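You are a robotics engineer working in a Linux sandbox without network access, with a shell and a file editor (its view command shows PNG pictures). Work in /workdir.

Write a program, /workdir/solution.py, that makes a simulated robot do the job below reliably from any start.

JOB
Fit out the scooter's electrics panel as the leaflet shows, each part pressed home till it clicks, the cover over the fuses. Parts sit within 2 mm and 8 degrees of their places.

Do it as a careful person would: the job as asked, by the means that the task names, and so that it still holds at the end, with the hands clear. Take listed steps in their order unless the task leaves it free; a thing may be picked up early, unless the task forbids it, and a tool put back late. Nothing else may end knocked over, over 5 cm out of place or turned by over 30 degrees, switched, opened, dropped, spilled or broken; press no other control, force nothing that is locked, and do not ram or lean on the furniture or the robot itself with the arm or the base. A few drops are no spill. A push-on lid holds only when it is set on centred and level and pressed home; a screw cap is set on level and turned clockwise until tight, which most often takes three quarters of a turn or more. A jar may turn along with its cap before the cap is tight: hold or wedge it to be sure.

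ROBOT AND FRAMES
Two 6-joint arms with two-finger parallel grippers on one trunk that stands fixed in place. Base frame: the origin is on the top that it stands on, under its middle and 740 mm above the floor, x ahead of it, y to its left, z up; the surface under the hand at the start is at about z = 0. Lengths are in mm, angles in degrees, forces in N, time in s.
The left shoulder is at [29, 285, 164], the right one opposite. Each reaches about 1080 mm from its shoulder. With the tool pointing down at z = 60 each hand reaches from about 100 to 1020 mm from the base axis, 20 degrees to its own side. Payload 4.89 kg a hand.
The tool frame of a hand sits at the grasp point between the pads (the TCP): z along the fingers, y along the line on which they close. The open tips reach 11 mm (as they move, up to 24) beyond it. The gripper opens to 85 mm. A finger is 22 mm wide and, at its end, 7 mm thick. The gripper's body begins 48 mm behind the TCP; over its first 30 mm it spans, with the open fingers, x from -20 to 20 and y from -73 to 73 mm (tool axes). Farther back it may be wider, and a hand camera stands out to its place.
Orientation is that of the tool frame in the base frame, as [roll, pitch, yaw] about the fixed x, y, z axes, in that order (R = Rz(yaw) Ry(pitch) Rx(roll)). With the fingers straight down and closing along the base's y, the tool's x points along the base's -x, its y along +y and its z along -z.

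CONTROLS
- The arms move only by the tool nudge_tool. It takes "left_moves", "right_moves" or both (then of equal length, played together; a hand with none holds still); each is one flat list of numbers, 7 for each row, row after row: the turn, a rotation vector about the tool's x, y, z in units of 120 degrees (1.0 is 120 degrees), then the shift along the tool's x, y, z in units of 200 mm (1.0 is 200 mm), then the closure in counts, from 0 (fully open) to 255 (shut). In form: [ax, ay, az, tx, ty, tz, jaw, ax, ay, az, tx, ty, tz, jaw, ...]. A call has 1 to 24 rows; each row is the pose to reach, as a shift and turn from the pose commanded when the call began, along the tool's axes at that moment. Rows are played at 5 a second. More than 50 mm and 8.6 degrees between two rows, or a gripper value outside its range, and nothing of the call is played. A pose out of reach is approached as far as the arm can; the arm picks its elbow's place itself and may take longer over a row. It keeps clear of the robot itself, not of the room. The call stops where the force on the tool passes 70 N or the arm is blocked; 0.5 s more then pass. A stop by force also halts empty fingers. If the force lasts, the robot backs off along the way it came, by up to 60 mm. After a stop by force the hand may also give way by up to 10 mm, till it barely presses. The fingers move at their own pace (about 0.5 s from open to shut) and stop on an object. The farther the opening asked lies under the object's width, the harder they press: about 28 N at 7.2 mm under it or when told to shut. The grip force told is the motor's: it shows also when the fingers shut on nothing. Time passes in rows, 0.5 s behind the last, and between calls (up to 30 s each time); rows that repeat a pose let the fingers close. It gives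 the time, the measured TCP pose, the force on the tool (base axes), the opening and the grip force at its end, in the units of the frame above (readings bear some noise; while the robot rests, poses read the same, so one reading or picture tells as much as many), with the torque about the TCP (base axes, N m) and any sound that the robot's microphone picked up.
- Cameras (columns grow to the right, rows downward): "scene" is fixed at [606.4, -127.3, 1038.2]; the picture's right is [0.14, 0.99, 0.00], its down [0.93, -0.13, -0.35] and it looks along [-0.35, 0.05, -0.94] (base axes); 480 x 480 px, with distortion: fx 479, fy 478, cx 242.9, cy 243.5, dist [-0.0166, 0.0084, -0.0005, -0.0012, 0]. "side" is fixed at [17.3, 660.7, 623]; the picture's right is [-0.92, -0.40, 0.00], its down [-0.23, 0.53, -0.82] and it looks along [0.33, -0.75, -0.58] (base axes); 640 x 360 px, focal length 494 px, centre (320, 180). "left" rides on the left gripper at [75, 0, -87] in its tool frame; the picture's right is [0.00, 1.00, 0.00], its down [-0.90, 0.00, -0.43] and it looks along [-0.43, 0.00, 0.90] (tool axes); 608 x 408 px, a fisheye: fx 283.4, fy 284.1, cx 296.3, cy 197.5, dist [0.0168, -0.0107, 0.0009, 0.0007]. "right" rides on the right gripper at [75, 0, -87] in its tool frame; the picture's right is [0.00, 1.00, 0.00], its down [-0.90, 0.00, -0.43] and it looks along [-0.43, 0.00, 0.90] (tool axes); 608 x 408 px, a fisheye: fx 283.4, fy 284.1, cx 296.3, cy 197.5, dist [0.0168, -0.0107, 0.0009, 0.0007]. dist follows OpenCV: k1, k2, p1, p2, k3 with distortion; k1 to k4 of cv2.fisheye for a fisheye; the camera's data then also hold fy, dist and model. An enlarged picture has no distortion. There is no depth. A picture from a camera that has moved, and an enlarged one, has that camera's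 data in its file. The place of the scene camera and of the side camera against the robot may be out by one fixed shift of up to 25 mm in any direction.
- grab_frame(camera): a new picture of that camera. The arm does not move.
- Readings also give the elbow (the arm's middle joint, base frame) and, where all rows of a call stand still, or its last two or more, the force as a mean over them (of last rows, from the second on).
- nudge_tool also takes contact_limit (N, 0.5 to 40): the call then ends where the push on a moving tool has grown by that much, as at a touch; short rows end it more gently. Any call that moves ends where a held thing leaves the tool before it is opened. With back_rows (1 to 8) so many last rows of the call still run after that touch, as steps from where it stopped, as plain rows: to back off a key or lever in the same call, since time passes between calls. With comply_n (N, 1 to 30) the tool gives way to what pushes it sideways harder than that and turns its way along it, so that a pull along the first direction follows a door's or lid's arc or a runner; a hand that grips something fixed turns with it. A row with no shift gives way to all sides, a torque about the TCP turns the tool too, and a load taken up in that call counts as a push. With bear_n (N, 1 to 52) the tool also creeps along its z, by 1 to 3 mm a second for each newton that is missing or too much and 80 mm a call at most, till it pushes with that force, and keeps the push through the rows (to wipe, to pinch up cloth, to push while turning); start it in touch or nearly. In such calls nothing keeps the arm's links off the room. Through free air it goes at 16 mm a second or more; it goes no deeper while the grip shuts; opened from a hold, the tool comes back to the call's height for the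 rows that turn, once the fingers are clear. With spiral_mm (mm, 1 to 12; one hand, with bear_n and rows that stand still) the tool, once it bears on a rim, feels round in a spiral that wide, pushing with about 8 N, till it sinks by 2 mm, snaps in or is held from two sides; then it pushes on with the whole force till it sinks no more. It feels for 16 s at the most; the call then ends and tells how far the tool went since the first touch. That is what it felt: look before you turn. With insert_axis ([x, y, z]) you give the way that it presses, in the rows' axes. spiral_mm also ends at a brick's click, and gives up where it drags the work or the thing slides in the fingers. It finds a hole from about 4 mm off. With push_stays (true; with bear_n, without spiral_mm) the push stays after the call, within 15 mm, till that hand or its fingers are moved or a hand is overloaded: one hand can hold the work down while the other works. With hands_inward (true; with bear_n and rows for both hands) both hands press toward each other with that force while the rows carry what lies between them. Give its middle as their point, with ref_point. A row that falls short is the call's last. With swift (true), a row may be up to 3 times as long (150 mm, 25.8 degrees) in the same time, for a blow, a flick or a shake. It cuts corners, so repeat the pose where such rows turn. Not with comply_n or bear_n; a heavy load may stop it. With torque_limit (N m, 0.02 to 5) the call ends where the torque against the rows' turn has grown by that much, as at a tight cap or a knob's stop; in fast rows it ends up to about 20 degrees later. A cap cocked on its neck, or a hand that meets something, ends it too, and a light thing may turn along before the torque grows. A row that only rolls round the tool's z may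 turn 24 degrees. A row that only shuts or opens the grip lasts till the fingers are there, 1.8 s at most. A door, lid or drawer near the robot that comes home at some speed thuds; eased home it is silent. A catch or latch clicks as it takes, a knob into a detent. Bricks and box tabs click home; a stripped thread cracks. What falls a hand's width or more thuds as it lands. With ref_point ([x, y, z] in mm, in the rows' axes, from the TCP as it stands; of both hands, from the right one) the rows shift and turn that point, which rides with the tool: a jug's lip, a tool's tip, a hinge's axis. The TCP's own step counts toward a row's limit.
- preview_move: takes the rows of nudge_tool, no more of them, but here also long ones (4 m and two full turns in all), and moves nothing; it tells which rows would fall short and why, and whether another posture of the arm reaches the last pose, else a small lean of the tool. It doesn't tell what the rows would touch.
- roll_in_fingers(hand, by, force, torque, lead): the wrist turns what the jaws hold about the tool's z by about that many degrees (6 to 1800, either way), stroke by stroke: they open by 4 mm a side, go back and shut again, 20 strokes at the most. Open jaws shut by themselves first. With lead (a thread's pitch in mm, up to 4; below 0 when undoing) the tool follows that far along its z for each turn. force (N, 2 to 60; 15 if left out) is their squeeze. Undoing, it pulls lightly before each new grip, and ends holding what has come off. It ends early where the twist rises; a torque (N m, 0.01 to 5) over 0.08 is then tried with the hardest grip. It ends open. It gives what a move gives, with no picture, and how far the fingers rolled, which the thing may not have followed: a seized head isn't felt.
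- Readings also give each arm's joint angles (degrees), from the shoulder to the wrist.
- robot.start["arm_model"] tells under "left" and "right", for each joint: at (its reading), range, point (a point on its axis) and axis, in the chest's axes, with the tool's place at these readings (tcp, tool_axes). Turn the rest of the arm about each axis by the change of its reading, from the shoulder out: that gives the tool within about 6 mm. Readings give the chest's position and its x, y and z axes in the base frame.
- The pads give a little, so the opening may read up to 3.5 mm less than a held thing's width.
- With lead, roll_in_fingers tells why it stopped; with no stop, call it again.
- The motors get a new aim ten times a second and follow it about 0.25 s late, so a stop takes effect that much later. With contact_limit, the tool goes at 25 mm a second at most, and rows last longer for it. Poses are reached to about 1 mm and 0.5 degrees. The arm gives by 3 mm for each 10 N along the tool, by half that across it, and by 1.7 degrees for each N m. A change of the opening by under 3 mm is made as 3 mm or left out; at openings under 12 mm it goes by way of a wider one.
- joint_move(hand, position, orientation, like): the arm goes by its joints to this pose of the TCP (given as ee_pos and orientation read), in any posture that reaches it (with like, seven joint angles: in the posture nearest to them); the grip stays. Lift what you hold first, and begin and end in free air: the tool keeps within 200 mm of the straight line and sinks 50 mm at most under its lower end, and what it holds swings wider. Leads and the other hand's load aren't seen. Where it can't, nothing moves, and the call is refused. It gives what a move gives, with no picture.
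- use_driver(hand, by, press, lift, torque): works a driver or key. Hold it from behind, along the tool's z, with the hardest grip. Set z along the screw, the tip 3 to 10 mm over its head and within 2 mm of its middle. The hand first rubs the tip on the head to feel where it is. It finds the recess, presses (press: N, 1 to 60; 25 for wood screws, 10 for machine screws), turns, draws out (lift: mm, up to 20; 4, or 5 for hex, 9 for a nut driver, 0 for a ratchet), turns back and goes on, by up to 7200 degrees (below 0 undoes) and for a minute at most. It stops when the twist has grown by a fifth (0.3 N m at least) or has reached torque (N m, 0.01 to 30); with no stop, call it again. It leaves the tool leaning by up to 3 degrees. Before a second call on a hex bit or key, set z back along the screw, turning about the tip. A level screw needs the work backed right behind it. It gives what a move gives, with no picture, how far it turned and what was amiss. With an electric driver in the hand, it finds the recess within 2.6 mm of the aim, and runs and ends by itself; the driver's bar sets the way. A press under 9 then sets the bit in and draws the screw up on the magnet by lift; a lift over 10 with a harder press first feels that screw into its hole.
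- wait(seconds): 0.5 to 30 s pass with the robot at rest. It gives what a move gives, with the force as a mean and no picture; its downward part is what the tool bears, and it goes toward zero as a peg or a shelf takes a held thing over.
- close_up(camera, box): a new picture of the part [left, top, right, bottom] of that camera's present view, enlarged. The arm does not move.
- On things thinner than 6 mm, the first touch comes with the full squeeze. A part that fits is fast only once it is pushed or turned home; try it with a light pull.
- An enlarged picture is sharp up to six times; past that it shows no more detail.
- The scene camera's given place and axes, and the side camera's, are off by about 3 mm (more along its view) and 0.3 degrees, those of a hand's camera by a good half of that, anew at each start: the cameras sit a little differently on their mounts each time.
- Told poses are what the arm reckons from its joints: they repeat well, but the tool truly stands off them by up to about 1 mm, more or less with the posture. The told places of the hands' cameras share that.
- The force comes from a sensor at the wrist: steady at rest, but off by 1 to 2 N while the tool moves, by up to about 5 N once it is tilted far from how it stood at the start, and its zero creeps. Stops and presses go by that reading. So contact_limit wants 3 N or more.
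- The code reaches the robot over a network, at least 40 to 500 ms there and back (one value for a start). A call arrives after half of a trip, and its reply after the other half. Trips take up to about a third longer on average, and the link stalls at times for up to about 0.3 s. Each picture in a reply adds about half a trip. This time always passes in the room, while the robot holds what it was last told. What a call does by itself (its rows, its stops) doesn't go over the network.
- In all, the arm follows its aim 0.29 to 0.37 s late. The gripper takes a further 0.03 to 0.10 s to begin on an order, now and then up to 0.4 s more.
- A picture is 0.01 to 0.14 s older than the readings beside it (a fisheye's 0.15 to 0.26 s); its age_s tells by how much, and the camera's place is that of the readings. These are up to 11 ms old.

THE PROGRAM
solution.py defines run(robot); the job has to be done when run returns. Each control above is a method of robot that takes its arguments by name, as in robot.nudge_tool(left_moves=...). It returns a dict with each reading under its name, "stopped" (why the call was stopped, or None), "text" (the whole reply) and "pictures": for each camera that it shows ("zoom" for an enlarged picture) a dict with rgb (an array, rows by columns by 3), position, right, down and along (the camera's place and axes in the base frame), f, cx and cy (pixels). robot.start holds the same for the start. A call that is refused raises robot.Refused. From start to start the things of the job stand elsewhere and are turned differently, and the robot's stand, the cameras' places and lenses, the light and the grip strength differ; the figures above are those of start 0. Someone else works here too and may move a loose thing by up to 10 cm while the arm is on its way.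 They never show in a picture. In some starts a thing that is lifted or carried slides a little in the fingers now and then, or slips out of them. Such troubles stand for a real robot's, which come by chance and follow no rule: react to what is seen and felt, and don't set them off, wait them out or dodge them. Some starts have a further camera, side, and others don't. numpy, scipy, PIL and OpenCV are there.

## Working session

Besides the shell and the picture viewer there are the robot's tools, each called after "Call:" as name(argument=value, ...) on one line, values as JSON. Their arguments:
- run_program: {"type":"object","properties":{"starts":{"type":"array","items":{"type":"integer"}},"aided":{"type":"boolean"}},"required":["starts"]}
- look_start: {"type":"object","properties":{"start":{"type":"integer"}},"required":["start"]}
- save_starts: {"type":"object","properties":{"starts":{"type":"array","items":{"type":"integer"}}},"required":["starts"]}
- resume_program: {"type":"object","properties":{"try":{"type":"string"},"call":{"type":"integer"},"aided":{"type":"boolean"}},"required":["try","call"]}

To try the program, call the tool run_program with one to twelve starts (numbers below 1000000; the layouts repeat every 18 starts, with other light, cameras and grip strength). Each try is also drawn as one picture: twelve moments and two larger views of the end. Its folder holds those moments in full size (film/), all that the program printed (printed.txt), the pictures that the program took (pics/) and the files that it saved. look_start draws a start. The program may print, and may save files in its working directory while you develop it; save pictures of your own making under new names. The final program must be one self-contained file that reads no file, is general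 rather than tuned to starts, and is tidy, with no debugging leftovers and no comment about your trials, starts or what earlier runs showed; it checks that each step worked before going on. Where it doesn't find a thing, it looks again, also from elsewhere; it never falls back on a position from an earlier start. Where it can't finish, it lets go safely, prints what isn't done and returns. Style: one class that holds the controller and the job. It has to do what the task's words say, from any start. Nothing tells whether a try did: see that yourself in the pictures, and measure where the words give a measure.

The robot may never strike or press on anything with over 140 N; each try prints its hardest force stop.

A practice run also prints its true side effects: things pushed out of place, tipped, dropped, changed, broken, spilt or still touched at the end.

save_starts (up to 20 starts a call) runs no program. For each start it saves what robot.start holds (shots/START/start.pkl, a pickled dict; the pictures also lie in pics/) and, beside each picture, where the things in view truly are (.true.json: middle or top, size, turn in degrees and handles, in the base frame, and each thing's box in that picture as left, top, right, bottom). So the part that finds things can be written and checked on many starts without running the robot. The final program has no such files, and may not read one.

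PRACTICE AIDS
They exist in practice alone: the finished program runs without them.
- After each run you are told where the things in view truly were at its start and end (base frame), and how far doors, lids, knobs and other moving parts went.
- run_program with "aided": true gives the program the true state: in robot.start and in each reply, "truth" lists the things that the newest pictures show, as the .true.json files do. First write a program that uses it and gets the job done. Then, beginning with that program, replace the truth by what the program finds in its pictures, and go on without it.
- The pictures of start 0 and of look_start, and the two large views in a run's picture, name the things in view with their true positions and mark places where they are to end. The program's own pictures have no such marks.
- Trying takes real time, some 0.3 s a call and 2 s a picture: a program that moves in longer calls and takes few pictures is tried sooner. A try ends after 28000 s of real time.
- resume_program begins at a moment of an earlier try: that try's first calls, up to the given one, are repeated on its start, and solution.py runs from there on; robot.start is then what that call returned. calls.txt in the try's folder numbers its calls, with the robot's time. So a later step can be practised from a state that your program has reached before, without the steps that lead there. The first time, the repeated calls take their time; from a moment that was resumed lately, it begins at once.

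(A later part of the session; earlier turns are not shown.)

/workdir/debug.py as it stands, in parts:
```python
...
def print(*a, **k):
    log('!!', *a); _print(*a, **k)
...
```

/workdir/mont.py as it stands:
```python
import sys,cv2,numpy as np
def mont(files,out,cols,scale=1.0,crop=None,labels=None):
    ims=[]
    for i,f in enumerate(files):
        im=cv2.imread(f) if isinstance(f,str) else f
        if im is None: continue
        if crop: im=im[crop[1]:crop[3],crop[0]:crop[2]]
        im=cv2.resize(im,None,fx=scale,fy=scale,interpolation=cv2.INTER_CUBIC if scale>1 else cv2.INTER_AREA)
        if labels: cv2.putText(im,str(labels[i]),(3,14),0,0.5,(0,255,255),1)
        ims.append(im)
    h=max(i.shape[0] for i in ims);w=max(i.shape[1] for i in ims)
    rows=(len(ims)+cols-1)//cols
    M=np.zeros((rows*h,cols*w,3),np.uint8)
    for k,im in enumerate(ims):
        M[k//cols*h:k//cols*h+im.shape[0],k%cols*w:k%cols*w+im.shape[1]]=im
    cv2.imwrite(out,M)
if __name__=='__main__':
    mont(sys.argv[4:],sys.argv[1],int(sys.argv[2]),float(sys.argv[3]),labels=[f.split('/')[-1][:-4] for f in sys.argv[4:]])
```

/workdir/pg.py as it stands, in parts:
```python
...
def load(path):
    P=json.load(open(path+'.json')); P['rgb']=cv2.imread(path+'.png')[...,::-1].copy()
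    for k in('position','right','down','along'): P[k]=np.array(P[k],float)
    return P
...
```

View /workdir/v/chk1.png

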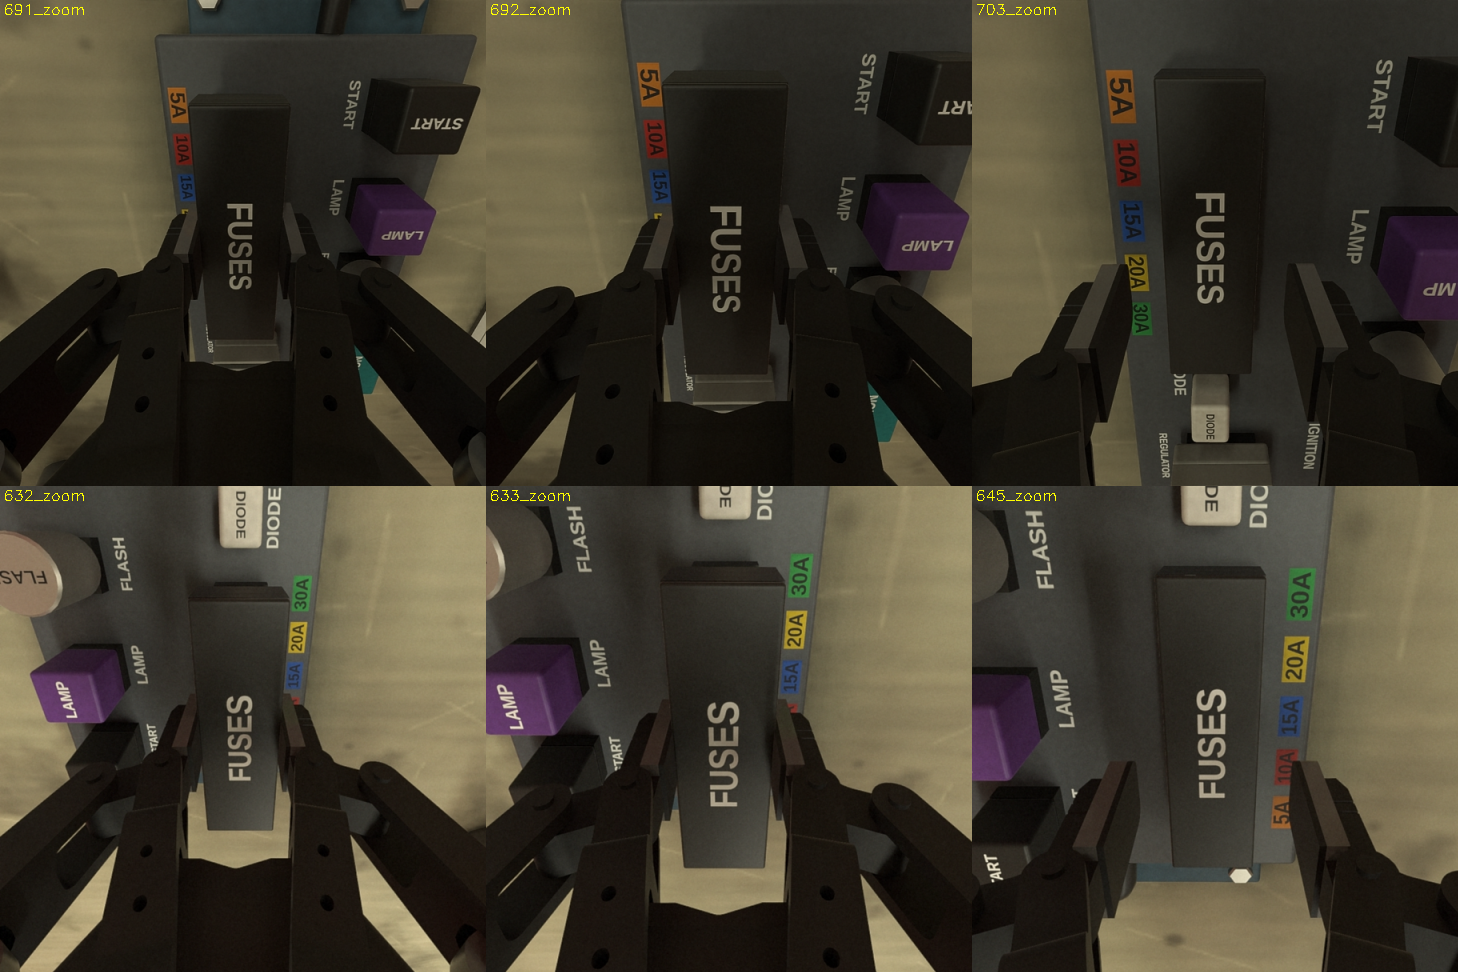

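View /workdir/runs/034_start540/film.png

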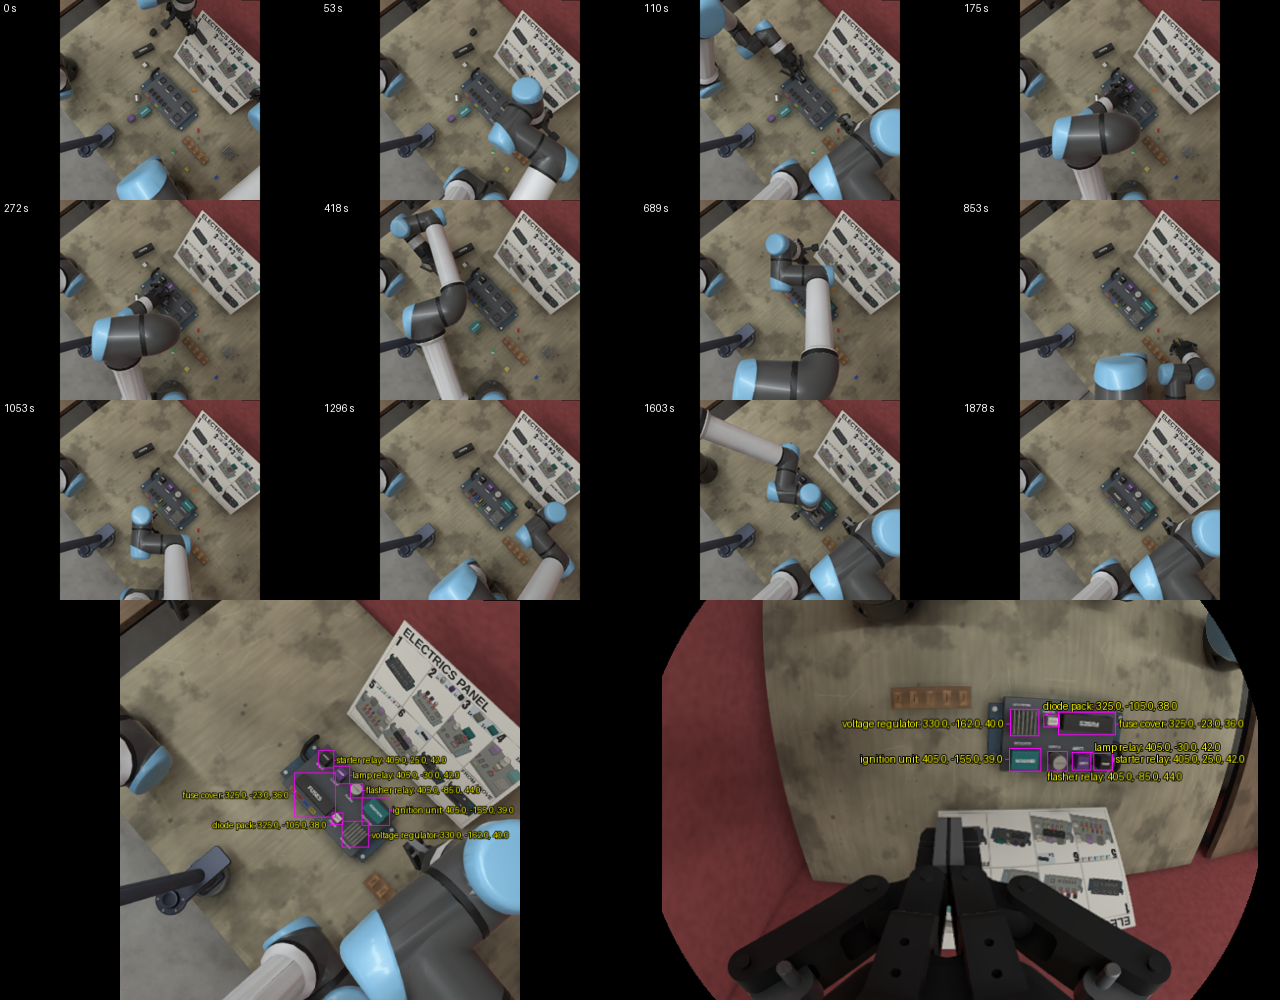

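```bash
cd /workdir && python mont.py v/chk2.png 4 0.6 runs/034_start540/pics/{907,963,966,975,977,978,984,991}_zoom.png ; python mont.py v/chk3.png 4 0.6 runs/034_start535/pics/{519,529,679,688}_zoom.png runs/034_start542/pics/{451,461,618,630}_zoom.png; ls runs/034_start540/pics | grep png | tail -24 | tr '\n' ' '; for n in 907 963 966 975 977 978 984 991 994; do python -c "
import json;d=json.load(open('runs/034_start540/pics/${n}_zoom.json'));print($n,{k:d[k] for k in d if k in ('position','along','t')})"; done; grep -c close_up runs/034_start540/calls.txt; grep -n close_up runs/034_start540/calls.txt | tail -16
```

```text
737_zoom.png 742_left.png 744_left.png 745_zoom.png 747_zoom.png 750_zoom.png 758_zoom.png 761_zoom.png 768_zoom.png 775_zoom.png 777_zoom.png 778_zoom.png 792_zoom.png 793_zoom.png 808_zoom.png 907_zoom.png 963_zoom.png 966_zoom.png 975_zoom.png 977_zoom.png 978_zoom.png 984_zoom.png 991_zoom.png 994_zoom.png 907 {'position': [314.7, -77.3, 237.6], 'along': [0.2985, 0.1754, -0.9381]}
963 {'position': [438.2, 131.1, 192.3], 'along': [-0.0011, 0.1642, -0.9864]}
966 {'position': [367.6, 237.3, 158.5], 'along': [0.4162, -0.098, -0.904]}
975 {'position': [368.1, 236.8, 158.4], 'along': [0.4141, -0.0922, -0.9055]}
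977 {'position': [323.2, -96.2, 171.9], 'along': [0.0011, 0.4196, -0.9077]}
978 {'position': [323.2, -96.1, 171.9], 'along': [0.0011, 0.4197, -0.9077]}
984 {'position': [223.6, 258.3, 170.7], 'along': [-0.0003, -0.263, -0.9648]}
991 {'position': [314.8, 200.0, 192.3], 'along': [-0.1698, 0.0001, -0.9855]}
994 {'position': [223.8, 127.6, 158.3], 'along': [0.0033, 0.4254, -0.905]}
159
730:730 1432.7 s close_up
731:731 1433.2 s close_up
745:745 1456.7 s close_up
842:842 1653.4 s close_up
897:897 1766.4 s close_up
900:900 1774.0 s close_up
908:908 1786.4 s close_up
910:910 1792.4 s close_up
911:911 1793.0 s close_up
917:917 1808.8 s close_up
924:924 1822.4 s close_up
927:927 1830.0 s close_up
935:935 1842.6 s close_up
938:938 1851.6 s close_up
939:939 1852.2 s close_up
951:951 1872.5 s close_up
```

View /workdir/v/chk2.png

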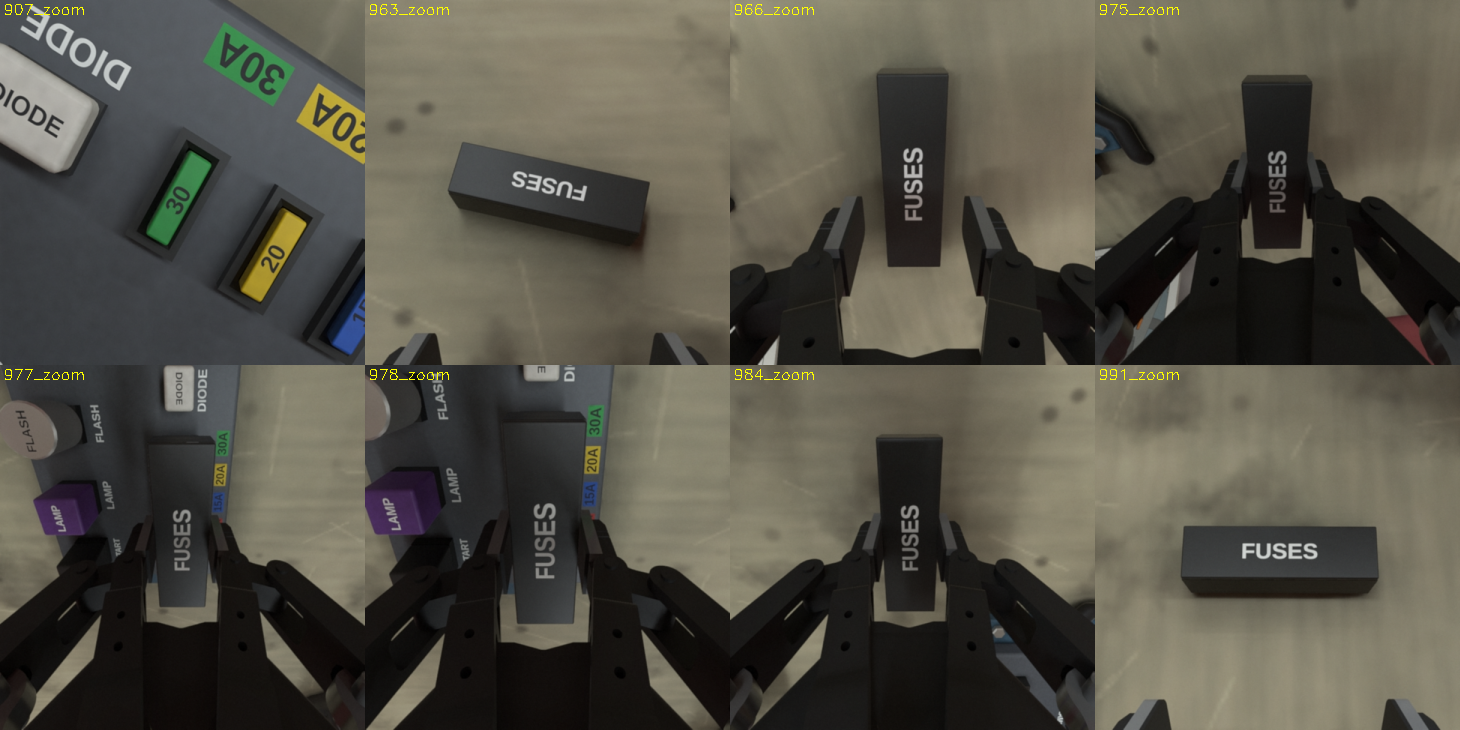

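View /workdir/v/chk3.png

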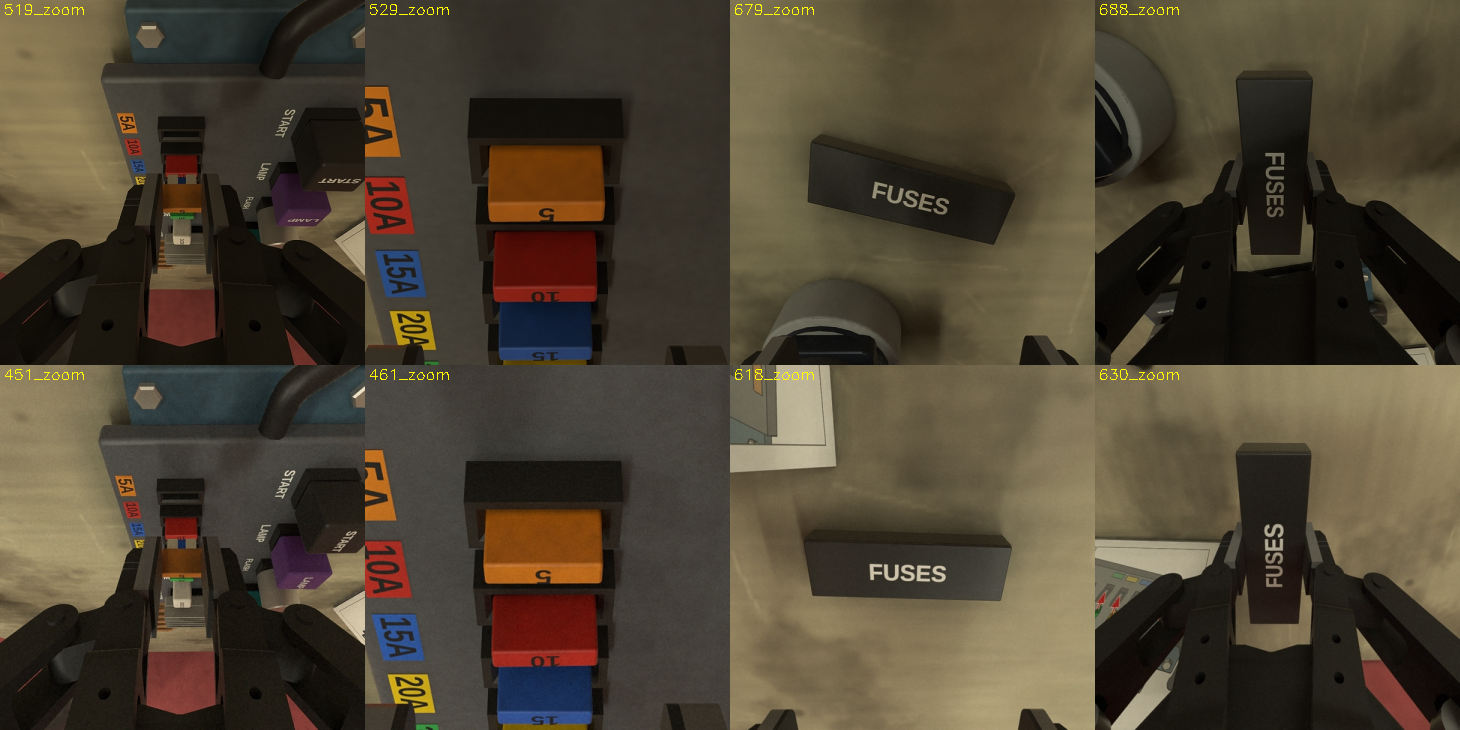

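```bash
cd /workdir && awk '{d=$2-p; p=$2; printf "%s:%s%.1f ", $1, ($4=="nudge_tool"?"":substr($4,1,1)), d} NR%14==0{print ""}' runs/034_start540/calls.txt | sed -n '1,22p;52,70p'; cat src/f_*.py
```

```text
1:1.5 2:1.6 3:2.7 4:3.8 5:c0.4 6:g0.5 7:2.7 8:g0.3 9:4.1 10:3.9 11:c0.3 12:g0.6 13:2.7 14:g0.3 
15:g3.8 16:c0.6 17:c3.7 18:c3.9 19:c3.5 20:c0.8 21:c1.2 22:c1.0 23:c0.9 24:3.0 25:g0.3 26:c0.6 27:c4.6 28:c1.0 
29:4.6 30:3.8 31:g0.4 32:c0.6 33:6.5 34:c0.3 35:5.7 36:2.7 37:c0.4 38:1.6 39:2.7 40:1.4 41:1.5 42:1.4 
43:1.9 44:1.6 45:c0.3 46:6.5 47:c0.3 48:c0.7 49:2.5 50:1.4 51:1.5 52:1.8 53:1.8 54:1.9 55:1.8 56:1.4 
57:2.7 58:1.7 59:c0.3 60:5.2 61:4.1 62:c0.4 63:3.0 64:5.0 65:1.5 66:c0.3 67:1.7 68:2.6 69:1.5 70:1.4 
71:1.4 72:1.9 73:1.6 74:c0.4 75:6.3 76:1.5 77:c0.4 78:c0.6 79:2.3 80:1.4 81:1.4 82:1.9 83:1.9 84:1.9 
85:1.8 86:1.8 87:1.4 88:1.5 89:1.4 90:c0.3 91:c0.7 92:2.4 93:1.4 94:1.5 95:1.8 96:1.8 97:1.8 98:1.9 
99:1.4 100:1.4 101:1.5 102:1.4 103:c0.4 104:c0.6 105:2.4 106:1.4 107:1.5 108:1.8 109:1.8 110:1.9 111:2.1 112:2.3 
113:1.4 114:1.5 115:1.4 116:1.4 117:c0.4 118:c0.7 119:2.4 120:1.4 121:1.4 122:1.9 123:1.8 124:1.8 125:1.9 126:2.3 
127:1.5 128:1.5 129:1.4 130:1.5 131:c0.3 132:c0.7 133:2.3 134:1.5 135:1.4 136:1.9 137:1.8 138:1.9 139:1.8 140:1.6 
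141:1.5 142:1.4 143:1.4 144:c0.4 145:c0.6 146:2.4 147:1.4 148:1.5 149:1.8 150:1.9 151:1.8 152:1.8 153:1.8 154:1.5 
155:1.4 156:1.4 157:c0.4 158:c0.6 159:2.3 160:1.5 161:1.4 162:1.8 163:1.9 164:1.8 165:1.4 166:1.5 167:1.4 168:c0.3 
169:c0.7 170:2.3 171:1.4 172:1.4 173:1.9 174:1.8 175:1.8 176:1.9 177:1.4 178:1.4 179:1.5 180:1.4 181:c0.3 182:c0.7 
183:2.4 184:1.5 185:1.8 186:1.8 187:1.8 188:1.9 189:1.4 190:1.4 191:1.4 192:1.5 193:c0.3 194:c0.6 195:2.4 196:1.4 
197:1.5 198:1.8 199:1.8 200:1.9 201:1.8 202:1.5 203:1.4 204:1.5 205:1.4 206:c0.3 207:c0.7 208:2.4 209:1.4 210:1.5 
211:1.8 212:1.9 213:1.8 214:1.8 215:1.5 216:1.4 217:1.4 218:1.5 219:c0.3 220:c0.7 221:2.4 222:1.5 223:1.4 224:1.9 
225:1.8 226:1.8 227:1.7 228:1.5 229:1.4 230:1.5 231:c0.3 232:c0.7 233:2.4 234:1.4 235:1.5 236:1.8 237:1.8 238:1.9 
239:1.4 240:1.5 241:1.4 242:10.3 243:2.2 244:c0.3 245:1.8 246:3.6 247:1.8 248:1.6 249:6.4 250:2.0 251:3.2 252:c0.3 
253:3.2 254:2.3 255:c0.3 256:1.7 257:2.6 258:1.4 259:1.5 260:1.4 261:1.8 262:1.7 263:c0.3 264:6.4 265:3.7 266:c0.3 
267:c0.6 268:2.5 269:1.4 270:1.8 271:1.8 272:1.9 273:1.8 274:1.4 275:2.3 276:1.6 277:c0.4 278:2.3 279:2.5 280:c0.4 
281:5.3 282:5.1 283:3.8 284:c0.4 285:1.7 286:2.7 287:1.4 288:1.5 289:1.4 290:1.9 291:1.6 292:c0.3 293:5.9 294:2.8 
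295:c0.3 296:c0.9 297:2.4 298:1.4 299:1.4 300:1.9 301:1.8 302:1.8 303:1.9 304:1.4 305:1.8 306:1.7 307:c0.3 308:5.6 
715:c0.3 716:c0.6 717:2.5 718:1.5 719:1.4 720:1.8 721:1.9 722:1.8 723:1.8 724:1.9 725:1.8 726:1.8 727:1.4 728:1.5 
729:1.4 730:c0.4 731:c0.5 732:2.6 733:1.4 734:1.5 735:1.8 736:1.8 737:1.9 738:1.8 739:1.8 740:1.9 741:1.7 742:1.4 
743:1.9 744:1.6 745:c0.4 746:2.9 747:2.3 748:2.6 749:1.4 750:1.4 751:3.4 752:1.8 753:1.9 754:1.8 755:1.8 756:1.9 
757:1.8 758:1.4 759:1.7 760:2.6 761:2.5 762:1.5 763:1.4 764:3.7 765:1.8 766:1.8 767:1.9 768:1.8 769:1.8 770:1.8 
771:1.5 772:1.7 773:2.6 774:2.6 775:1.5 776:1.5 777:3.7 778:1.8 779:1.9 780:1.8 781:1.8 782:1.9 783:1.8 784:1.4 
785:1.6 786:3.0 787:2.5 788:1.5 789:1.4 790:3.9 791:1.9 792:1.8 793:1.9 794:1.8 795:1.9 796:1.8 797:1.9 798:1.4 
799:1.6 800:2.8 801:2.6 802:1.4 803:1.4 804:3.7 805:1.8 806:1.8 807:1.9 808:1.8 809:1.8 810:1.9 811:1.4 812:1.6 
813:2.9 814:2.6 815:1.4 816:1.4 817:3.8 818:1.8 819:1.8 820:1.8 821:1.9 822:1.9 823:1.8 824:1.4 825:1.7 826:2.4 
827:2.6 828:1.4 829:1.5 830:3.7 831:1.9 832:1.8 833:1.8 834:1.9 835:1.8 836:1.8 837:1.5 838:1.6 839:4.5 840:2.2 
841:3.7 842:c0.4 843:3.3 844:1.7 845:2.6 846:1.5 847:1.4 848:3.4 849:1.9 850:1.8 851:1.8 852:1.9 853:1.8 854:1.9 
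855:1.4 856:1.6 857:2.5 858:2.6 859:1.4 860:1.4 861:3.7 862:1.9 863:1.9 864:1.8 865:1.8 866:1.8 867:1.8 868:1.5 
869:1.6 870:2.5 871:2.6 872:3.5 873:1.9 874:1.8 875:1.9 876:1.8 877:1.9 878:1.8 879:1.5 880:1.6 881:2.4 882:2.6 
883:1.4 884:1.5 885:3.6 886:1.8 887:1.9 888:1.8 889:1.9 890:1.8 891:1.8 892:1.4 893:1.7 894:4.2 895:2.3 896:4.0 
897:c0.4 898:3.1 899:4.1 900:c0.4 901:1.6 902:2.6 903:1.5 904:1.4 905:1.5 906:1.8 907:1.7 908:c0.3 909:5.6 910:c0.4 
911:c0.6 912:2.3 913:1.7 914:1.4 915:7.8 916:2.2 917:c0.4 918:1.7 919:2.1 920:1.8 921:1.7 922:2.1 923:3.9 924:c0.3 
925:3.2 926:4.1 927:c0.3 928:1.7 929:2.7 930:1.4 931:1.5 932:1.4 933:1.9 934:1.7 935:c0.3 936:5.6 937:3.1 938:c0.3 
939:c0.6 940:2.6 941:1.4 942:1.5 943:1.8 944:1.9 945:1.8 946:1.9 947:1.8 948:1.4 949:2.3 950:1.6 951:c0.3 952:4.3 
953:1.5 

class Setback(Exception):
    """A step has not worked."""


class Lost(Setback):
    """A part is nowhere to be seen."""


class PanelJob:
    """The controller and the job."""

    def __init__(self, robot):
        self.robot, self.now = robot, dict(robot.start)
        self.arms = {hand: arm_of(robot.start, hand) for hand in SIDE}
        self.lenses = {hand: view_of(robot.start["pictures"][hand]) for hand in SIDE}
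        self.jaws = dict.fromkeys(SIDE, OPEN)
        self.mounts = {hand: np.zeros(3) for hand in SIDE}
        self.clicked = self.popped = False
        # The room. Till the leaflet is found, all that lies ahead counts as being as tall as it.
        self.panel = self.leaflet = self.block = self.edges = None
        self.tall_things = [(shift(500, 0, 130), np.array([380.0, 900, 130]), 0.0)]
        self.table_tones = {}
        # The parts: those seen lying about, the one in a hand, those in their seats, and hints at those gone astray.
        self.loose, self.hold, self.fitted, self.leads = {}, None, {}, {}
        # What is not to be repeated: places looked from, poses that failed, and parts laid down, missed or made firm.
        self.eyes, self.shunned, self.regripped, self.missed, self.firm = [], [], [], [], []

    # ------------------------------------------------------------ moving

    def call(self, control, **arguments):
        """Uses one of the robot's controls, and notes the readings and the sounds."""
        try:
            reply = getattr(self.robot, control)(**arguments)
        except self.robot.Refused as refusal:
            raise Setback(f"{control} was refused: {refusal}") from None
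        self.now.update(reply)
        self.clicked |= "snap" in reply["text"] or "click" in reply["text"]
        self.popped |= "pop" in reply["text"]
        return reply

    def tool(self, hand):
        rotation = Rotation.from_euler("xyz", self.now[hand + "_orientation"], degrees=True)
        return pose_of(rotation.as_matrix(), self.now[hand + "_ee_pos"])

    def joints(self, hand):
        return np.delete(np.array(self.now[hand + "_joint angles"], float), 2)

    def opening(self, hand):
        return float(np.clip(self.now[hand + "_opening"], 0, OPEN))

    def play(self, hand, poses, **options):
        """One call's rows. A part that has left the fingers meanwhile is given up as lost."""
        back, counts = inverse(self.tool(hand)), np.clip((85.7 - self.jaws[hand]) / 0.3387, 0, 255)
        rows = [(*rotation_vector(back @ pose) / 120, *(back @ pose)[:3, 3] / 200, counts) for pose in poses]
        reply = self.call("nudge_tool", **{hand + "_moves": np.ravel(rows).tolist()}, **options)
        if self.hold and self.hold.hand == hand and self.opening(hand) < 3:
            self.leads[self.hold.name], self.hold = self.tool(hand)[:3, 3] * [1, 1, 0], None
            raise Setback("it has left the fingers")
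        return reply

    def follow(self, hand, poses, **options):
        """Takes the tool through poses that lie a row apart, and checks that it arrives."""
        poses = [*poses, poses[-1]]
        while poses:
            here = self.tool(hand)
            rows = list(itertools.takewhile(lambda pose: apart(here, pose)[1] < 150, poses[:24]))
            stopped, poses = self.play(hand, rows, **options)["stopped"], poses[len(rows):]
            if np.greater(apart(self.tool(hand), rows[-1]), (2.5 if stopped else 12, 6)).any():
                self.play(hand, [self.tool(hand)] * 3)
                self.shunned.append((hand, rows[-1]))
                raise Setback(f"the {hand} arm did not get through")

    def glide(self, hand, goal, **options):
        """Moves the tool in a straight line."""
        here = self.tool(hand)
        count = int(np.max(np.divide(apart(here, goal), ROW))) + 1
        self.follow(hand, [between(here, goal, (k + 1) / count) for k in range(count)], **options)

    def settle(self, hand, goal, **options):
        """Moves the tool in a straight line and takes out what error remains."""
        self.glide(hand, goal, **options)
        for _ in range(2):
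            if not self.now["stopped"] and np.greater(apart(self.tool(hand), goal), (0.35, 0.3)).any():
                self.glide(hand, goal, **options)

    def rise(self, hand, height):
        self.glide(hand, shift(z=height) @ self.tool(hand))

    def set_jaws(self, hand, opening):
        self.jaws[hand] = opening
        self.play(hand, [self.tool(hand)] * 3)

    def travel(self, hand, goal, opening=None):
        """Takes a hand to a pose on a clear way, with the other hand parked.

        The jaws are first brought to `opening`, at a place where they have room for that.
        """
        other = OTHER[hand]
        if apart(self.tool(other), PARK[other])[0] > 20:
            self.follow(other, self.route(other, PARK[other]))
        if opening is not None and abs(opening - self.opening(hand)) > 1.5:
            widths, room = np.linspace(*sorted((opening, self.opening(hand))), 4), self.room()
            fingers = [solid for width in widths for solid in finger_solids(width)]
            places = (shift(z=height) @ self.tool(hand) for height in (0, 30, 60, 120))
            self.travel(hand, next((place for place in places
                                    if self.crowding(hand, shift(z=-8) @ place, fingers, room) < np.inf), PARK[hand]))
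            self.set_jaws(hand, opening)
        if np.greater(apart(self.tool(hand), goal), (2, 1)).any():
            self.follow(hand, self.route(hand, goal))

    # ------------------------------------------------------------ keeping clear

    def whereabouts(self):
        return {**{name: found.pose for name, found in self.loose.items()},
                **{name: self.panel @ seat for name, seat in self.fitted.items()}}

    def flat_things(self, without=None, margin=1.5, sockets=SOCKETS):
        """Obstacles for the panel, the fuse block, the leaflet's foot and the parts."""
        if self.block is None:
            return []
        things = (widened(placed(self.panel, PANEL_BULK) + placed(self.block, BLOCK), margin)
                  + widened(placed(self.panel, sockets), min(margin, 0))
                  + widened(placed(self.leaflet @ SHEET_LEAN, [SHEET_FOOT]), margin))
        for name, pose in self.whereabouts().items():
            if name != without:
                hull = placed(pose, hull_of(PARTS[name]))
                things += widened(hull, margin) if name in self.fitted else grown(hull, max(margin, 0))
        return things

    def room(self, without=None, travelling=False):
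        """For each hand, what it has to keep clear of; the table comes first."""
        things = TABLE + self.flat_things(without) + grown(self.tall_things, 8) + grown(POST, 4)
        if travelling:
            things += grown(TABLE, 28)
        if self.edges:
            ahead, left, right = np.add(self.edges, 500)
            things += [(pose, np.full(3, 500.0), 0.0)
                       for pose in (shift(ahead, 0, 400), shift(400, left, 400), shift(400, -right, 400))]
        room = {}
        for hand, arm in self.arms.items():
            joints = self.joints(hand) if travelling else arm_joints(arm, PARK[hand])
            room[OTHER[hand]] = stacked(things + grown(trunk_obstacles(arm, joints) + limb_obstacles(arm, joints), 20))
        return room

    def gaps(self, hand, joints, tool, fingers, room):
        """The gaps to each obstacle from the fingers, and from the hand and the arm."""
        arm, hand_body = self.arms[hand], hand_balls(tool, 2 * fingers[-3].centre[1])
        own = stacked(grown(trunk_obstacles(arm, joints), 25))
        wide = [ball_gaps(np.vstack([hand_body, arm_balls(arm, joints)]), room[hand]).min(axis=1),
                ball_gaps(hand_body, own).min(axis=1), box_gaps(tool, fingers, own)]
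        return box_gaps(tool, fingers, room[hand]), np.concatenate(wide)

    def crowding(self, hand, tool, fingers, room):
        """The cost of a tool pose; endless where it is out of reach or meets something."""
        joints = arm_joints(self.arms[hand], tool, spare=7.0)
        if joints is None:
            return np.inf
        fine, wide = self.gaps(hand, joints, tool, fingers, room)
        if min(fine.min(), wide.min()) < 0:
            return np.inf
        return (np.maximum(1 - fine[1:] / 4, 0) ** 2).sum() + 1.5 * max(1 - wide.min() / 15, 0) ** 2

    def route(self, hand, goal):
        """The tool poses on a short way to a goal that keeps the hand and what it holds clear.

        A part is carried over the bare table as far as may be, where it is best to pick up again.
        """
        arm, start, fingers = self.arms[hand], self.tool(hand), finger_solids(self.opening(hand))
        hold = self.hold if self.hold and self.hold.hand == hand else None
        room, first, last = self.room(travelling=True), self.joints(hand), arm_joints(arm, goal, spare=1.0)
        bypass = [shift(*apply(self.panel, place) - (tool @ hold.pose)[:3, 3]) @ tool
                  for place in BYPASS for tool in (start, between(start, goal, 0.5), goal)] if hold else []

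        def margins(joints, tool):
            carried = [box_gaps(tool @ hold.pose, hull_of(PARTS[hold.name]), room[hand])] if hold else []
            return np.concatenate([*self.gaps(hand, joints, tool, fingers, room), *carried])

        def free(joints):
            return posture_holds(arm, joints) and (margins(joints, arm_frames(arm, joints)[3]) >= least).all()

        def passable(a, b):
            steps = joint_path(arm, a, b)
            return all((margins(*step) >= least).all() for step in steps[::-3] + steps)

        def by_stopovers(strays):
            stops, weights = np.array([first, last, *filter(free, stopovers(arm, first, last, bypass, strays))]), 1.0
            if hold:
                places = np.array([(arm_frames(arm, joints)[3] @ hold.pose)[:3, 3] for joints in stops])
                weights += 4 * share_over(places, placed(self.panel, PANEL_BULK) + placed(self.block, BLOCK[:1]), 25)
            return shortest_way(stops, weights, passable)

        def by_trees(rounds):
            return straightened(grown_way(first, last, free, rounds), passable)

        searches = (by_stopovers, 0, 14), (by_stopovers, 120, 14), (by_trees, 1000, 12), (by_trees, 3000, 4)
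        for search, effort, spare in searches if last is not None else ():
            least = np.minimum(np.minimum(margins(first, start), margins(last, goal)) - 1.5, spare)
            if legs := [joint_path(arm, a, b) for a, b in itertools.pairwise(search(effort))]:
                return [tool for leg in legs for _, tool in leg + leg[-1:]][:-2] + [goal]
        self.shunned.append((hand, goal))
        raise Setback("there is no clear way")

    # ------------------------------------------------------------ planning grips

    def dislike(self, hand, tool):
        """The cost that a pose has from the failures at it or above it."""
        return SHUNNED_COST * sum(side == hand and np.linalg.norm(pose[:2, 3] - tool[:2, 3]) < 25
                                  and apart(pose, tool)[1] < 12 for side, pose in self.shunned)

    def access(self, hand, tool, width, room):
        """The cost of bringing the fingers straight down to a pose and away, and how much wider they may open."""
        if not from_above(tool, width):
            return np.inf, 0
        best = np.inf, 0
        for slack, extra in ((13, 0.0), (7, 0.6), (4.5, 1.5)):
            cost = extra + 0.7 * (np.degrees(np.arccos(min(1.0, -tool[2, 2]))) / 60) ** 2
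            for height, weight in ((0, 1.0), (20, 0.3), (HOVER + 5, 0.3)):
                if cost < best[0]:
                    cost += weight * self.crowding(hand, shift(z=height) @ tool, finger_sweep(width, slack), room)
            best = min(best, (cost, slack))
        return best[0] + self.dislike(hand, tool), best[1]

    def pick_option(self, name, hand, grasp, pose, room):
        """What it costs to take a part that lies at `pose` in one way; it should be in view of the hand's camera."""
        tool = levelled(PARTS[name], pose) @ grasp.pose
        cost, slack = self.access(hand, tool, grasp.width, room)
        if cost < np.inf:
            eye, middle = apply(shift(z=HOVER) @ tool, CAMERA), middle_of(PARTS[name], pose)
            sight = np.column_stack([np.linspace(middle, eye, 30), np.zeros(30)])
            cost += 3.0 * (ball_gaps(sight, room[hand]).min() < -1) + overreach(hand, middle)
        return Record(hand=hand, grasp=grasp, tool=tool, held=inverse(tool) @ pose, slack=slack, cost=cost + grasp.cost)

    def pick_options(self, name, pose, room):
        options = [self.pick_option(name, hand, grasp, pose, room) for hand in SIDE for grasp in grasps_of(name)]
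        return sorted((option for option in options if option.cost < np.inf), key=lambda option: option.cost)

    def seat_option(self, name, hand, held, width, room):
        """The best way to seat a part that has the pose `held` in the tool's frame."""
        options = [(self.access(hand, shift(z=0.6) @ self.panel @ seat @ inverse(held), width, room), seat)
                   for seat in seats_of(PARTS[name])]
        (cost, slack), seat = min(options, key=lambda option: option[0])
        # A fuse that is held by its flat faces slides and swings between the pads under a slanting push.
        return Record(pose=seat, slack=slack, cost=cost + 8 * (width < 10 and abs(held[2, 2]) < 0.8))

    def good_rests(self, name, near, room):
        """(cost, pose) of places on the table; the best are those from which a part can go straight to its seat."""
        seatable = [(self.seat_option(name, hand, inverse(grasp.pose), grasp.width, room).cost, hand, grasp)
                    for hand in SIDE for grasp in grasps_of(name) if grasp.pose[2, 2] < -0.45 and grasp.cost < 1.15]
        seatable.sort(key=lambda option: option[0] + option[2].cost)
        spots, rests = free_spots(PARTS[name], near, room), []
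        for stance in stances(PARTS[name]):
            if PARTS[name].kind == "fuse" and stance.pose[2, 2] > 0.5:  # It does not stay standing on its blades.
                continue
            usable = [(cost, hand, grasp) for cost, hand, grasp in seatable
                      if cost < np.inf and from_above(stance.pose @ grasp.pose, grasp.width)][:6]
            for spot, yaw in itertools.product(spots, range(0, 360, 30)):
                pose = shift(*spot) @ turn("z", yaw) @ stance.pose
                cost = min([DEAD_END_COST] + [cost + self.pick_option(name, hand, grasp, pose, room).cost
                                              for cost, hand, grasp in usable])
                rests.append((cost + max(0, stance.tallness - 1) ** 1.5 + np.linalg.norm(spot - near[:2]) / 400, pose))
        return sorted(rests, key=lambda rest: rest[0])

    def rest_option(self, name, hand, held, width, rests, room):
        """The best way to lay a held part down for a new grip."""
        part, best = PARTS[name], Record(cost=np.inf)
        level = turn("z", -bearing(held[int(abs(held[1, 2]) < 0.7)]) * part.solids[0].round)
        for (outlook, rest), way in itertools.product(rests, ways_of(part)):
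            if outlook < best.cost:
                cost, slack = self.access(hand, shift(z=0.5) @ rest @ way @ level @ inverse(held), width, room)
                if cost + outlook < best.cost:
                    best = Record(pose=rest @ way @ level, slack=slack, cost=cost + outlook)
        return best

    def plan_pick(self, name):
        """The best way to take a part: one that seats it at once, or else one that lays it down better."""
        pose, room = self.loose[name].pose, self.room(name)
        options, best, least = self.pick_options(name, pose, room), None, np.inf
        for option in options:
            if option.cost < least:
                cost = option.cost + self.seat_option(name, option.hand, option.held, option.grasp.width, room).cost
                if cost < least:
                    best, least, option.direct = option, cost, True
        regrip = REGRIP_COST * (1 + self.regripped.count(name))
        if options and least > options[0].cost + regrip + 2:
            rests = self.good_rests(name, pose[:3, 3], room)
            for option in options[:30]:
                if rests and option.cost + rests[0][0] + regrip < least:
                    rest = self.rest_option(name, option.hand, option.held, option.grasp.width, rests, room)
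                    if option.cost + rest.cost + regrip < least:
                        best, least, option.direct = option, option.cost + rest.cost + regrip, False
        if best:
            best.total = least
        return best

    def drag_ways(self, name, room):
        """(cost, shift) of the ways along which a part may be drawn to where it has more room."""
        part, pose, things = PARTS[name], levelled(PARTS[name], self.loose[name].pose), room["left"]
        bottom, ways = bounds(part.solids, pose)[0][2], []
        tops = things.poses[:, 2, 3] + (np.abs(things.poses[:, 2, :3]) * things.half).sum(axis=1) + things.radius
        walls, needs = tops > bottom + 2.5, np.clip(12 + 0.6 * (tops - bottom), 15, 70)

        def gaps(way):
            return np.min([box_gaps(shift(*way) @ pose, hull_of(part), stack) for stack in room.values()], axis=0)

        least = np.minimum(gaps([0, 0, 0]), 2) - 1
        for angle in range(0, 360, 15):
            fall = 0.0
            for length in (5, 10, 16, 24, 34, 46, 60, 75, 90):
                way = length * turn("z", angle)[:3, 0]
                left = gaps(way)
                if (left < least)[walls].any() or fall > 3 and length > 60:
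                    break
                beyond = middle_of(part, pose) + way * (1 + 6 / length)
                plumb = np.array([[*beyond[:2], z, 0] for z in np.arange(bottom, -2, -1)])
                fall = max(fall, np.argmax(ball_gaps(plumb, things)[~walls].min(axis=0) < 0))
                ways.append((6 * (np.maximum(1 - left / needs, 0)[walls] ** 2).sum() + length / 60 + fall / 7, way))
        return sorted((option for option in ways if np.linalg.norm(option[1]) > 8), key=lambda option: option[0])

    def plan_drag(self, name):
        """The best way to move a part into the open with the shut finger tips: from behind it, or else on top of it."""
        part, pose, room, plans = PARTS[name], self.loose[name].pose, self.room(name), []

        def cost_at(hand, tool, way=(0, 0, 0)):
            return self.crowding(hand, shift(*way) @ tool, finger_sweep(0, 0), room)

        def within_reach(poses, on_top):
            touches = (Record(cost=cost + cost_at(hand, tool) + self.dislike(hand, tool), hand=hand, tool=tool,
                              on_top=on_top) for cost, tool in poses for hand in SIDE)
            return itertools.islice((touch for touch in touches if touch.cost < np.inf
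                                     and cost_at(touch.hand, touch.tool, (0, 0, HOVER)) < np.inf), 150)

        tops = list(within_reach([(cost + 3, tool) for cost, tool in fingertip_poses(part, pose)], True))
        for merit, way in self.drag_ways(name, room)[:40]:
            if len(plans) > 11:
                break
            touches = tops + list(within_reach(pushing_poses(part, pose, way), False))
            length = np.linalg.norm(way)
            for touch in sorted(touches, key=lambda touch: touch.cost):
                # A part follows the tips on its top only by about half, and not far.
                stroke = way + (min(0.8 * length, 15) if touch.on_top else 3) * unit(way)
                steps = [share * stroke for share in (1, 0.5, 0.25, 0.75)] + [stroke + [0, 0, HOVER]]
                if all(cost_at(touch.hand, touch.tool, step) < np.inf for step in steps):
                    picks = self.pick_options(name, shift(*way) @ pose, room)
                    total = (touch.cost + merit + touch.on_top * max(length - 24, 0) / 15
                             + min([DEAD_END_COST] + [pick.cost for pick in picks]) / 2)
                    plans.append(Record(**vars(touch), way=way, stroke=stroke, total=total))
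                    break
        return min(plans, key=lambda plan: plan.total, default=None)
```

```bash
cd /workdir && cat > solution.py <<'EOF'
def run(robot):
    print(robot.start["text"])
EOF
ls runs/034_start540/pics | grep png | head -60 | tr '\n' ' '
```

```text
000_left.png 000_right.png 000_scene.png 000_side.png 006_zoom.png 007_left.png 010_left.png 014_zoom.png 015_right.png 017_right.png 018_right.png 020_zoom.png 021_zoom.png 022_zoom.png 024_zoom.png 025_zoom.png 026_zoom.png 028_zoom.png 029_zoom.png 031_right.png 033_zoom.png 034_zoom.png 036_zoom.png 040_left.png 041_zoom.png 044_zoom.png 048_zoom.png 058_zoom.png 061_zoom.png 062_zoom.png 076_zoom.png 080_zoom.png 085_zoom.png 095_zoom.png 099_zoom.png 1002_zoom.png 1005_zoom.png 1006_zoom.png 100_zoom.png 1019_zoom.png 114_zoom.png 115_zoom.png 129_zoom.png 130_zoom.png 145_zoom.png 146_zoom.png 160_zoom.png 161_zoom.png 175_zoom.png 176_zoom.png 189_zoom.png 190_zoom.png 201_zoom.png 202_zoom.png 215_zoom.png 216_zoom.png 228_zoom.png 229_zoom.png 242_zoom.png 243_zoom.png 
```

Call:
resume_program(try="034_start540", call=112)

```text
start 540: the program ran to its end; ended at 213 s after 0 calls; force stops 0; side effects: lamp relay is still touched; ignition unit is still touched; picture: runs/035_start540/film.png
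truly, at the start (base frame, mm): starter relay middle [548.0, 263.0, 14.0], turned -173.0 degrees; lamp relay middle [157.0, -13.0, 14.0], turned 180.0 degrees; flasher relay middle [249.0, 48.0, 15.0], turned 55.0 degrees; ignition unit middle [231.0, -32.0, 15.0], turned 177.0 degrees; voltage regulator middle [396.0, -449.0, 16.0], turned -93.0 degrees; diode pack middle [398.0, 154.0, 8.0], turned -88.0 degrees; orange fuse middle [496.0, -111.0, 3.0], turned 55.0 degrees; red fuse middle [365.0, -276.0, 3.0], turned 134.0 degrees; blue fuse middle [277.0, -494.0, 3.0], turned 93.0 degrees; yellow fuse middle [200.0, -376.0, 3.0], turned 4.0 degrees; green fuse middle [206.0, -272.0, 3.0], turned -154.0 degrees; fuse cover middle [440.0, 220.0, 12.0], turned 167.0 degrees; leaflet middle [636.0, -119.0, 133.0], turned -89.0 degrees; fuse block middle [290.0, -340.0, 6.0], turned -90.0 degrees
truly, at the end (base frame, mm): starter relay middle [405.0, 26.0, 43.0], turned 90.0 degrees; lamp relay middle [404.0, -30.0, 46.0], turned -179.0 degrees; flasher relay middle [249.0, 48.0, 15.0], turned 55.0 degrees; ignition unit middle [222.0, -129.0, 16.0], turned 180.0 degrees; voltage regulator middle [396.0, -449.0, 16.0], turned -93.0 degrees; diode pack middle [398.0, 154.0, 8.0], turned -88.0 degrees; orange fuse middle [496.0, -111.0, 3.0], turned 55.0 degrees; red fuse middle [365.0, -276.0, 3.0], turned 134.0 degrees; blue fuse middle [277.0, -494.0, 3.0], turned 93.0 degrees; yellow fuse middle [200.0, -376.0, 3.0], turned 4.0 degrees; green fuse middle [206.0, -272.0, 3.0], turned -154.0 degrees; fuse cover middle [440.0, 220.0, 12.0], turned 167.0 degrees; leaflet middle [636.0, -119.0, 133.0], turned -89.0 degrees; fuse block middle [290.0, -340.0, 6.0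], turned -90.0 degrees
t: 213.0
left_ee_pos: [310.0, 300.2, 470.6]
left_orientation: [-179.9, -0.3, -179.9]
left_wrist_force: [0.9, 0.7, -0.1]
left_torque: [-0.08, 0.11, 0.0]
left_opening: 40.8
left_grip_force: 0.1
left_joint angles: [-3.3, -28.9, 0.0, 92.1, 62.9, 90.0, -3.2]
left_elbow: [-145.1, 401.0, 535.9]
right_ee_pos: [389.8, -30.2, 58.6]
right_orientation: [-179.0, -62.2, -0.4]
right_wrist_force: [-3.1, -1.0, 0.2]
right_torque: [0.11, 0.17, 0.08]
right_opening: 28.0
right_grip_force: 28.6
right_joint angles: [54.0, 40.6, 0.0, 133.8, 223.0, 135.1, -147.4]
right_elbow: [216.8, -192.0, 486.9]
right joints allow a turn about the tool's z of: [320.0, -20.0]
the right forearm leant on something, up to 83 N
chest position: [-0.2, -0.1, 164.0]
chest axes: [[1.0, 0.0, 0.0005], [0.0, 1.0, -0.0003], [-0.0005, 0.0003, 1.0]]
hardest press of base, trunk or arm so far: 83 N
stops so far: 2
```

Call:
resume_program(try="034_start540", call=126)

```text
start 540: the program ran to its end; ended at 235 s after 0 calls; force stops 0; side effects: lamp relay is still touched; ignition unit is still touched; picture: runs/036_start540/film.png
truly, at the start (base frame, mm): starter relay middle [548.0, 263.0, 14.0], turned -173.0 degrees; lamp relay middle [157.0, -13.0, 14.0], turned 180.0 degrees; flasher relay middle [249.0, 48.0, 15.0], turned 55.0 degrees; ignition unit middle [231.0, -32.0, 15.0], turned 177.0 degrees; voltage regulator middle [396.0, -449.0, 16.0], turned -93.0 degrees; diode pack middle [398.0, 154.0, 8.0], turned -88.0 degrees; orange fuse middle [496.0, -111.0, 3.0], turned 55.0 degrees; red fuse middle [365.0, -276.0, 3.0], turned 134.0 degrees; blue fuse middle [277.0, -494.0, 3.0], turned 93.0 degrees; yellow fuse middle [200.0, -376.0, 3.0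], turned 4.0 degrees; green fuse middle [206.0, -272.0, 3.0], turned -154.0 degrees; fuse cover middle [440.0, 220.0, 12.0], turned 167.0 degrees; leaflet middle [636.0, -119.0, 133.0], turned -89.0 degrees; fuse block middle [290.0, -340.0, 6.0], turned -90.0 degrees
truly, at the end (base frame, mm): starter relay middle [405.0, 26.0, 43.0], turned 90.0 degrees; lamp relay middle [404.0, -30.0, 47.0], turned 180.0 degrees; flasher relay middle [249.0, 48.0, 15.0], turned 55.0 degrees; ignition unit middle [221.0, -128.0, 16.0], turned -180.0 degrees; voltage regulator middle [396.0, -449.0, 16.0], turned -93.0 degrees; diode pack middle [398.0, 154.0, 8.0], turned -88.0 degrees; orange fuse middle [496.0, -111.0, 3.0], turned 55.0 degrees; red fuse middle [365.0, -276.0, 3.0], turned 134.0 degrees; blue fuse middle [277.0, -494.0, 3.0], turned 93.0 degrees; yellow fuse middle [200.0, -376.0, 3.0], turned 4.0 degrees; green fuse middle [206.0, -272.0, 3.0], turned -154.0 degrees; fuse cover middle [440.0, 220.0, 12.0], turned 167.0 degrees; leaflet middle [636.0, -119.0, 133.0], turned -89.0 degrees; fuse block middle [290.0, -340.0, 6.0], turned -90.0 degrees
t: 234.7
left_ee_pos: [310.0, 300.2, 470.6]
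left_orientation: [-179.9, -0.3, -179.9]
left_wrist_force: [0.6, 0.3, 0.0]
left_torque: [-0.01, 0.08, 0.0]
left_opening: 40.8
left_grip_force: 0.1
left_joint angles: [-3.3, -28.9, 0.0, 92.1, 62.9, 90.0, -3.2]
left_elbow: [-145.1, 401.0, 535.9]
right_ee_pos: [389.7, -30.3, 58.8]
right_orientation: [-178.0, -62.2, -1.8]
right_wrist_force: [-1.5, -1.7, 0.7]
right_torque: [0.17, 0.23, 0.25]
right_opening: 28.0
right_grip_force: 28.6
right_joint angles: [54.1, 40.6, 0.0, 133.7, 222.7, 135.4, -146.6]
right_elbow: [216.8, -192.0, 486.9]
right joints allow a turn about the tool's z of: [320.0, -20.0]
the right forearm leant on something, up to 84 N
chest position: [-0.2, -0.1, 164.0]
chest axes: [[1.0, 0.0, 0.0005], [0.0, 1.0, -0.0003], [-0.0005, 0.0003, 1.0]]
hardest press of base, trunk or arm so far: 84 N
stops so far: 3
```

```bash
cd /workdir && cp final_c.py solution.py
```

```text
(no output)
```

```bash
cd /workdir && grep -l "leant\|hardest press" runs/*/log.txt | tr '\n' ' '; echo; grep -ho "hardest press[^']*" runs/*/log.txt | sort | uniq -c; grep -ho "the [a-z ]* leant[^']*" runs/*/log.txt | sort | uniq -c; grep -ho "reply stopped[^;\[]*" runs/0{19,2,3}*/log.txt | sed 's/row [0-9]*/row N/' | sort | uniq -c | sort -rn | head -20
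```

```text
    421 reply stopped in row N (right hand): the force on the tool changed by as much as was asked
    348 reply stopped in row N (left hand): the force on the tool changed by as much as was asked
     66 reply stopped in row N (right hand): the held thing left the tool
     39 reply stopped in row N (left hand): the held thing left the tool
      4 reply stopped in row N (left hand): the force on the tool passed its limit at 70 N (the readings are from after the stop)
```

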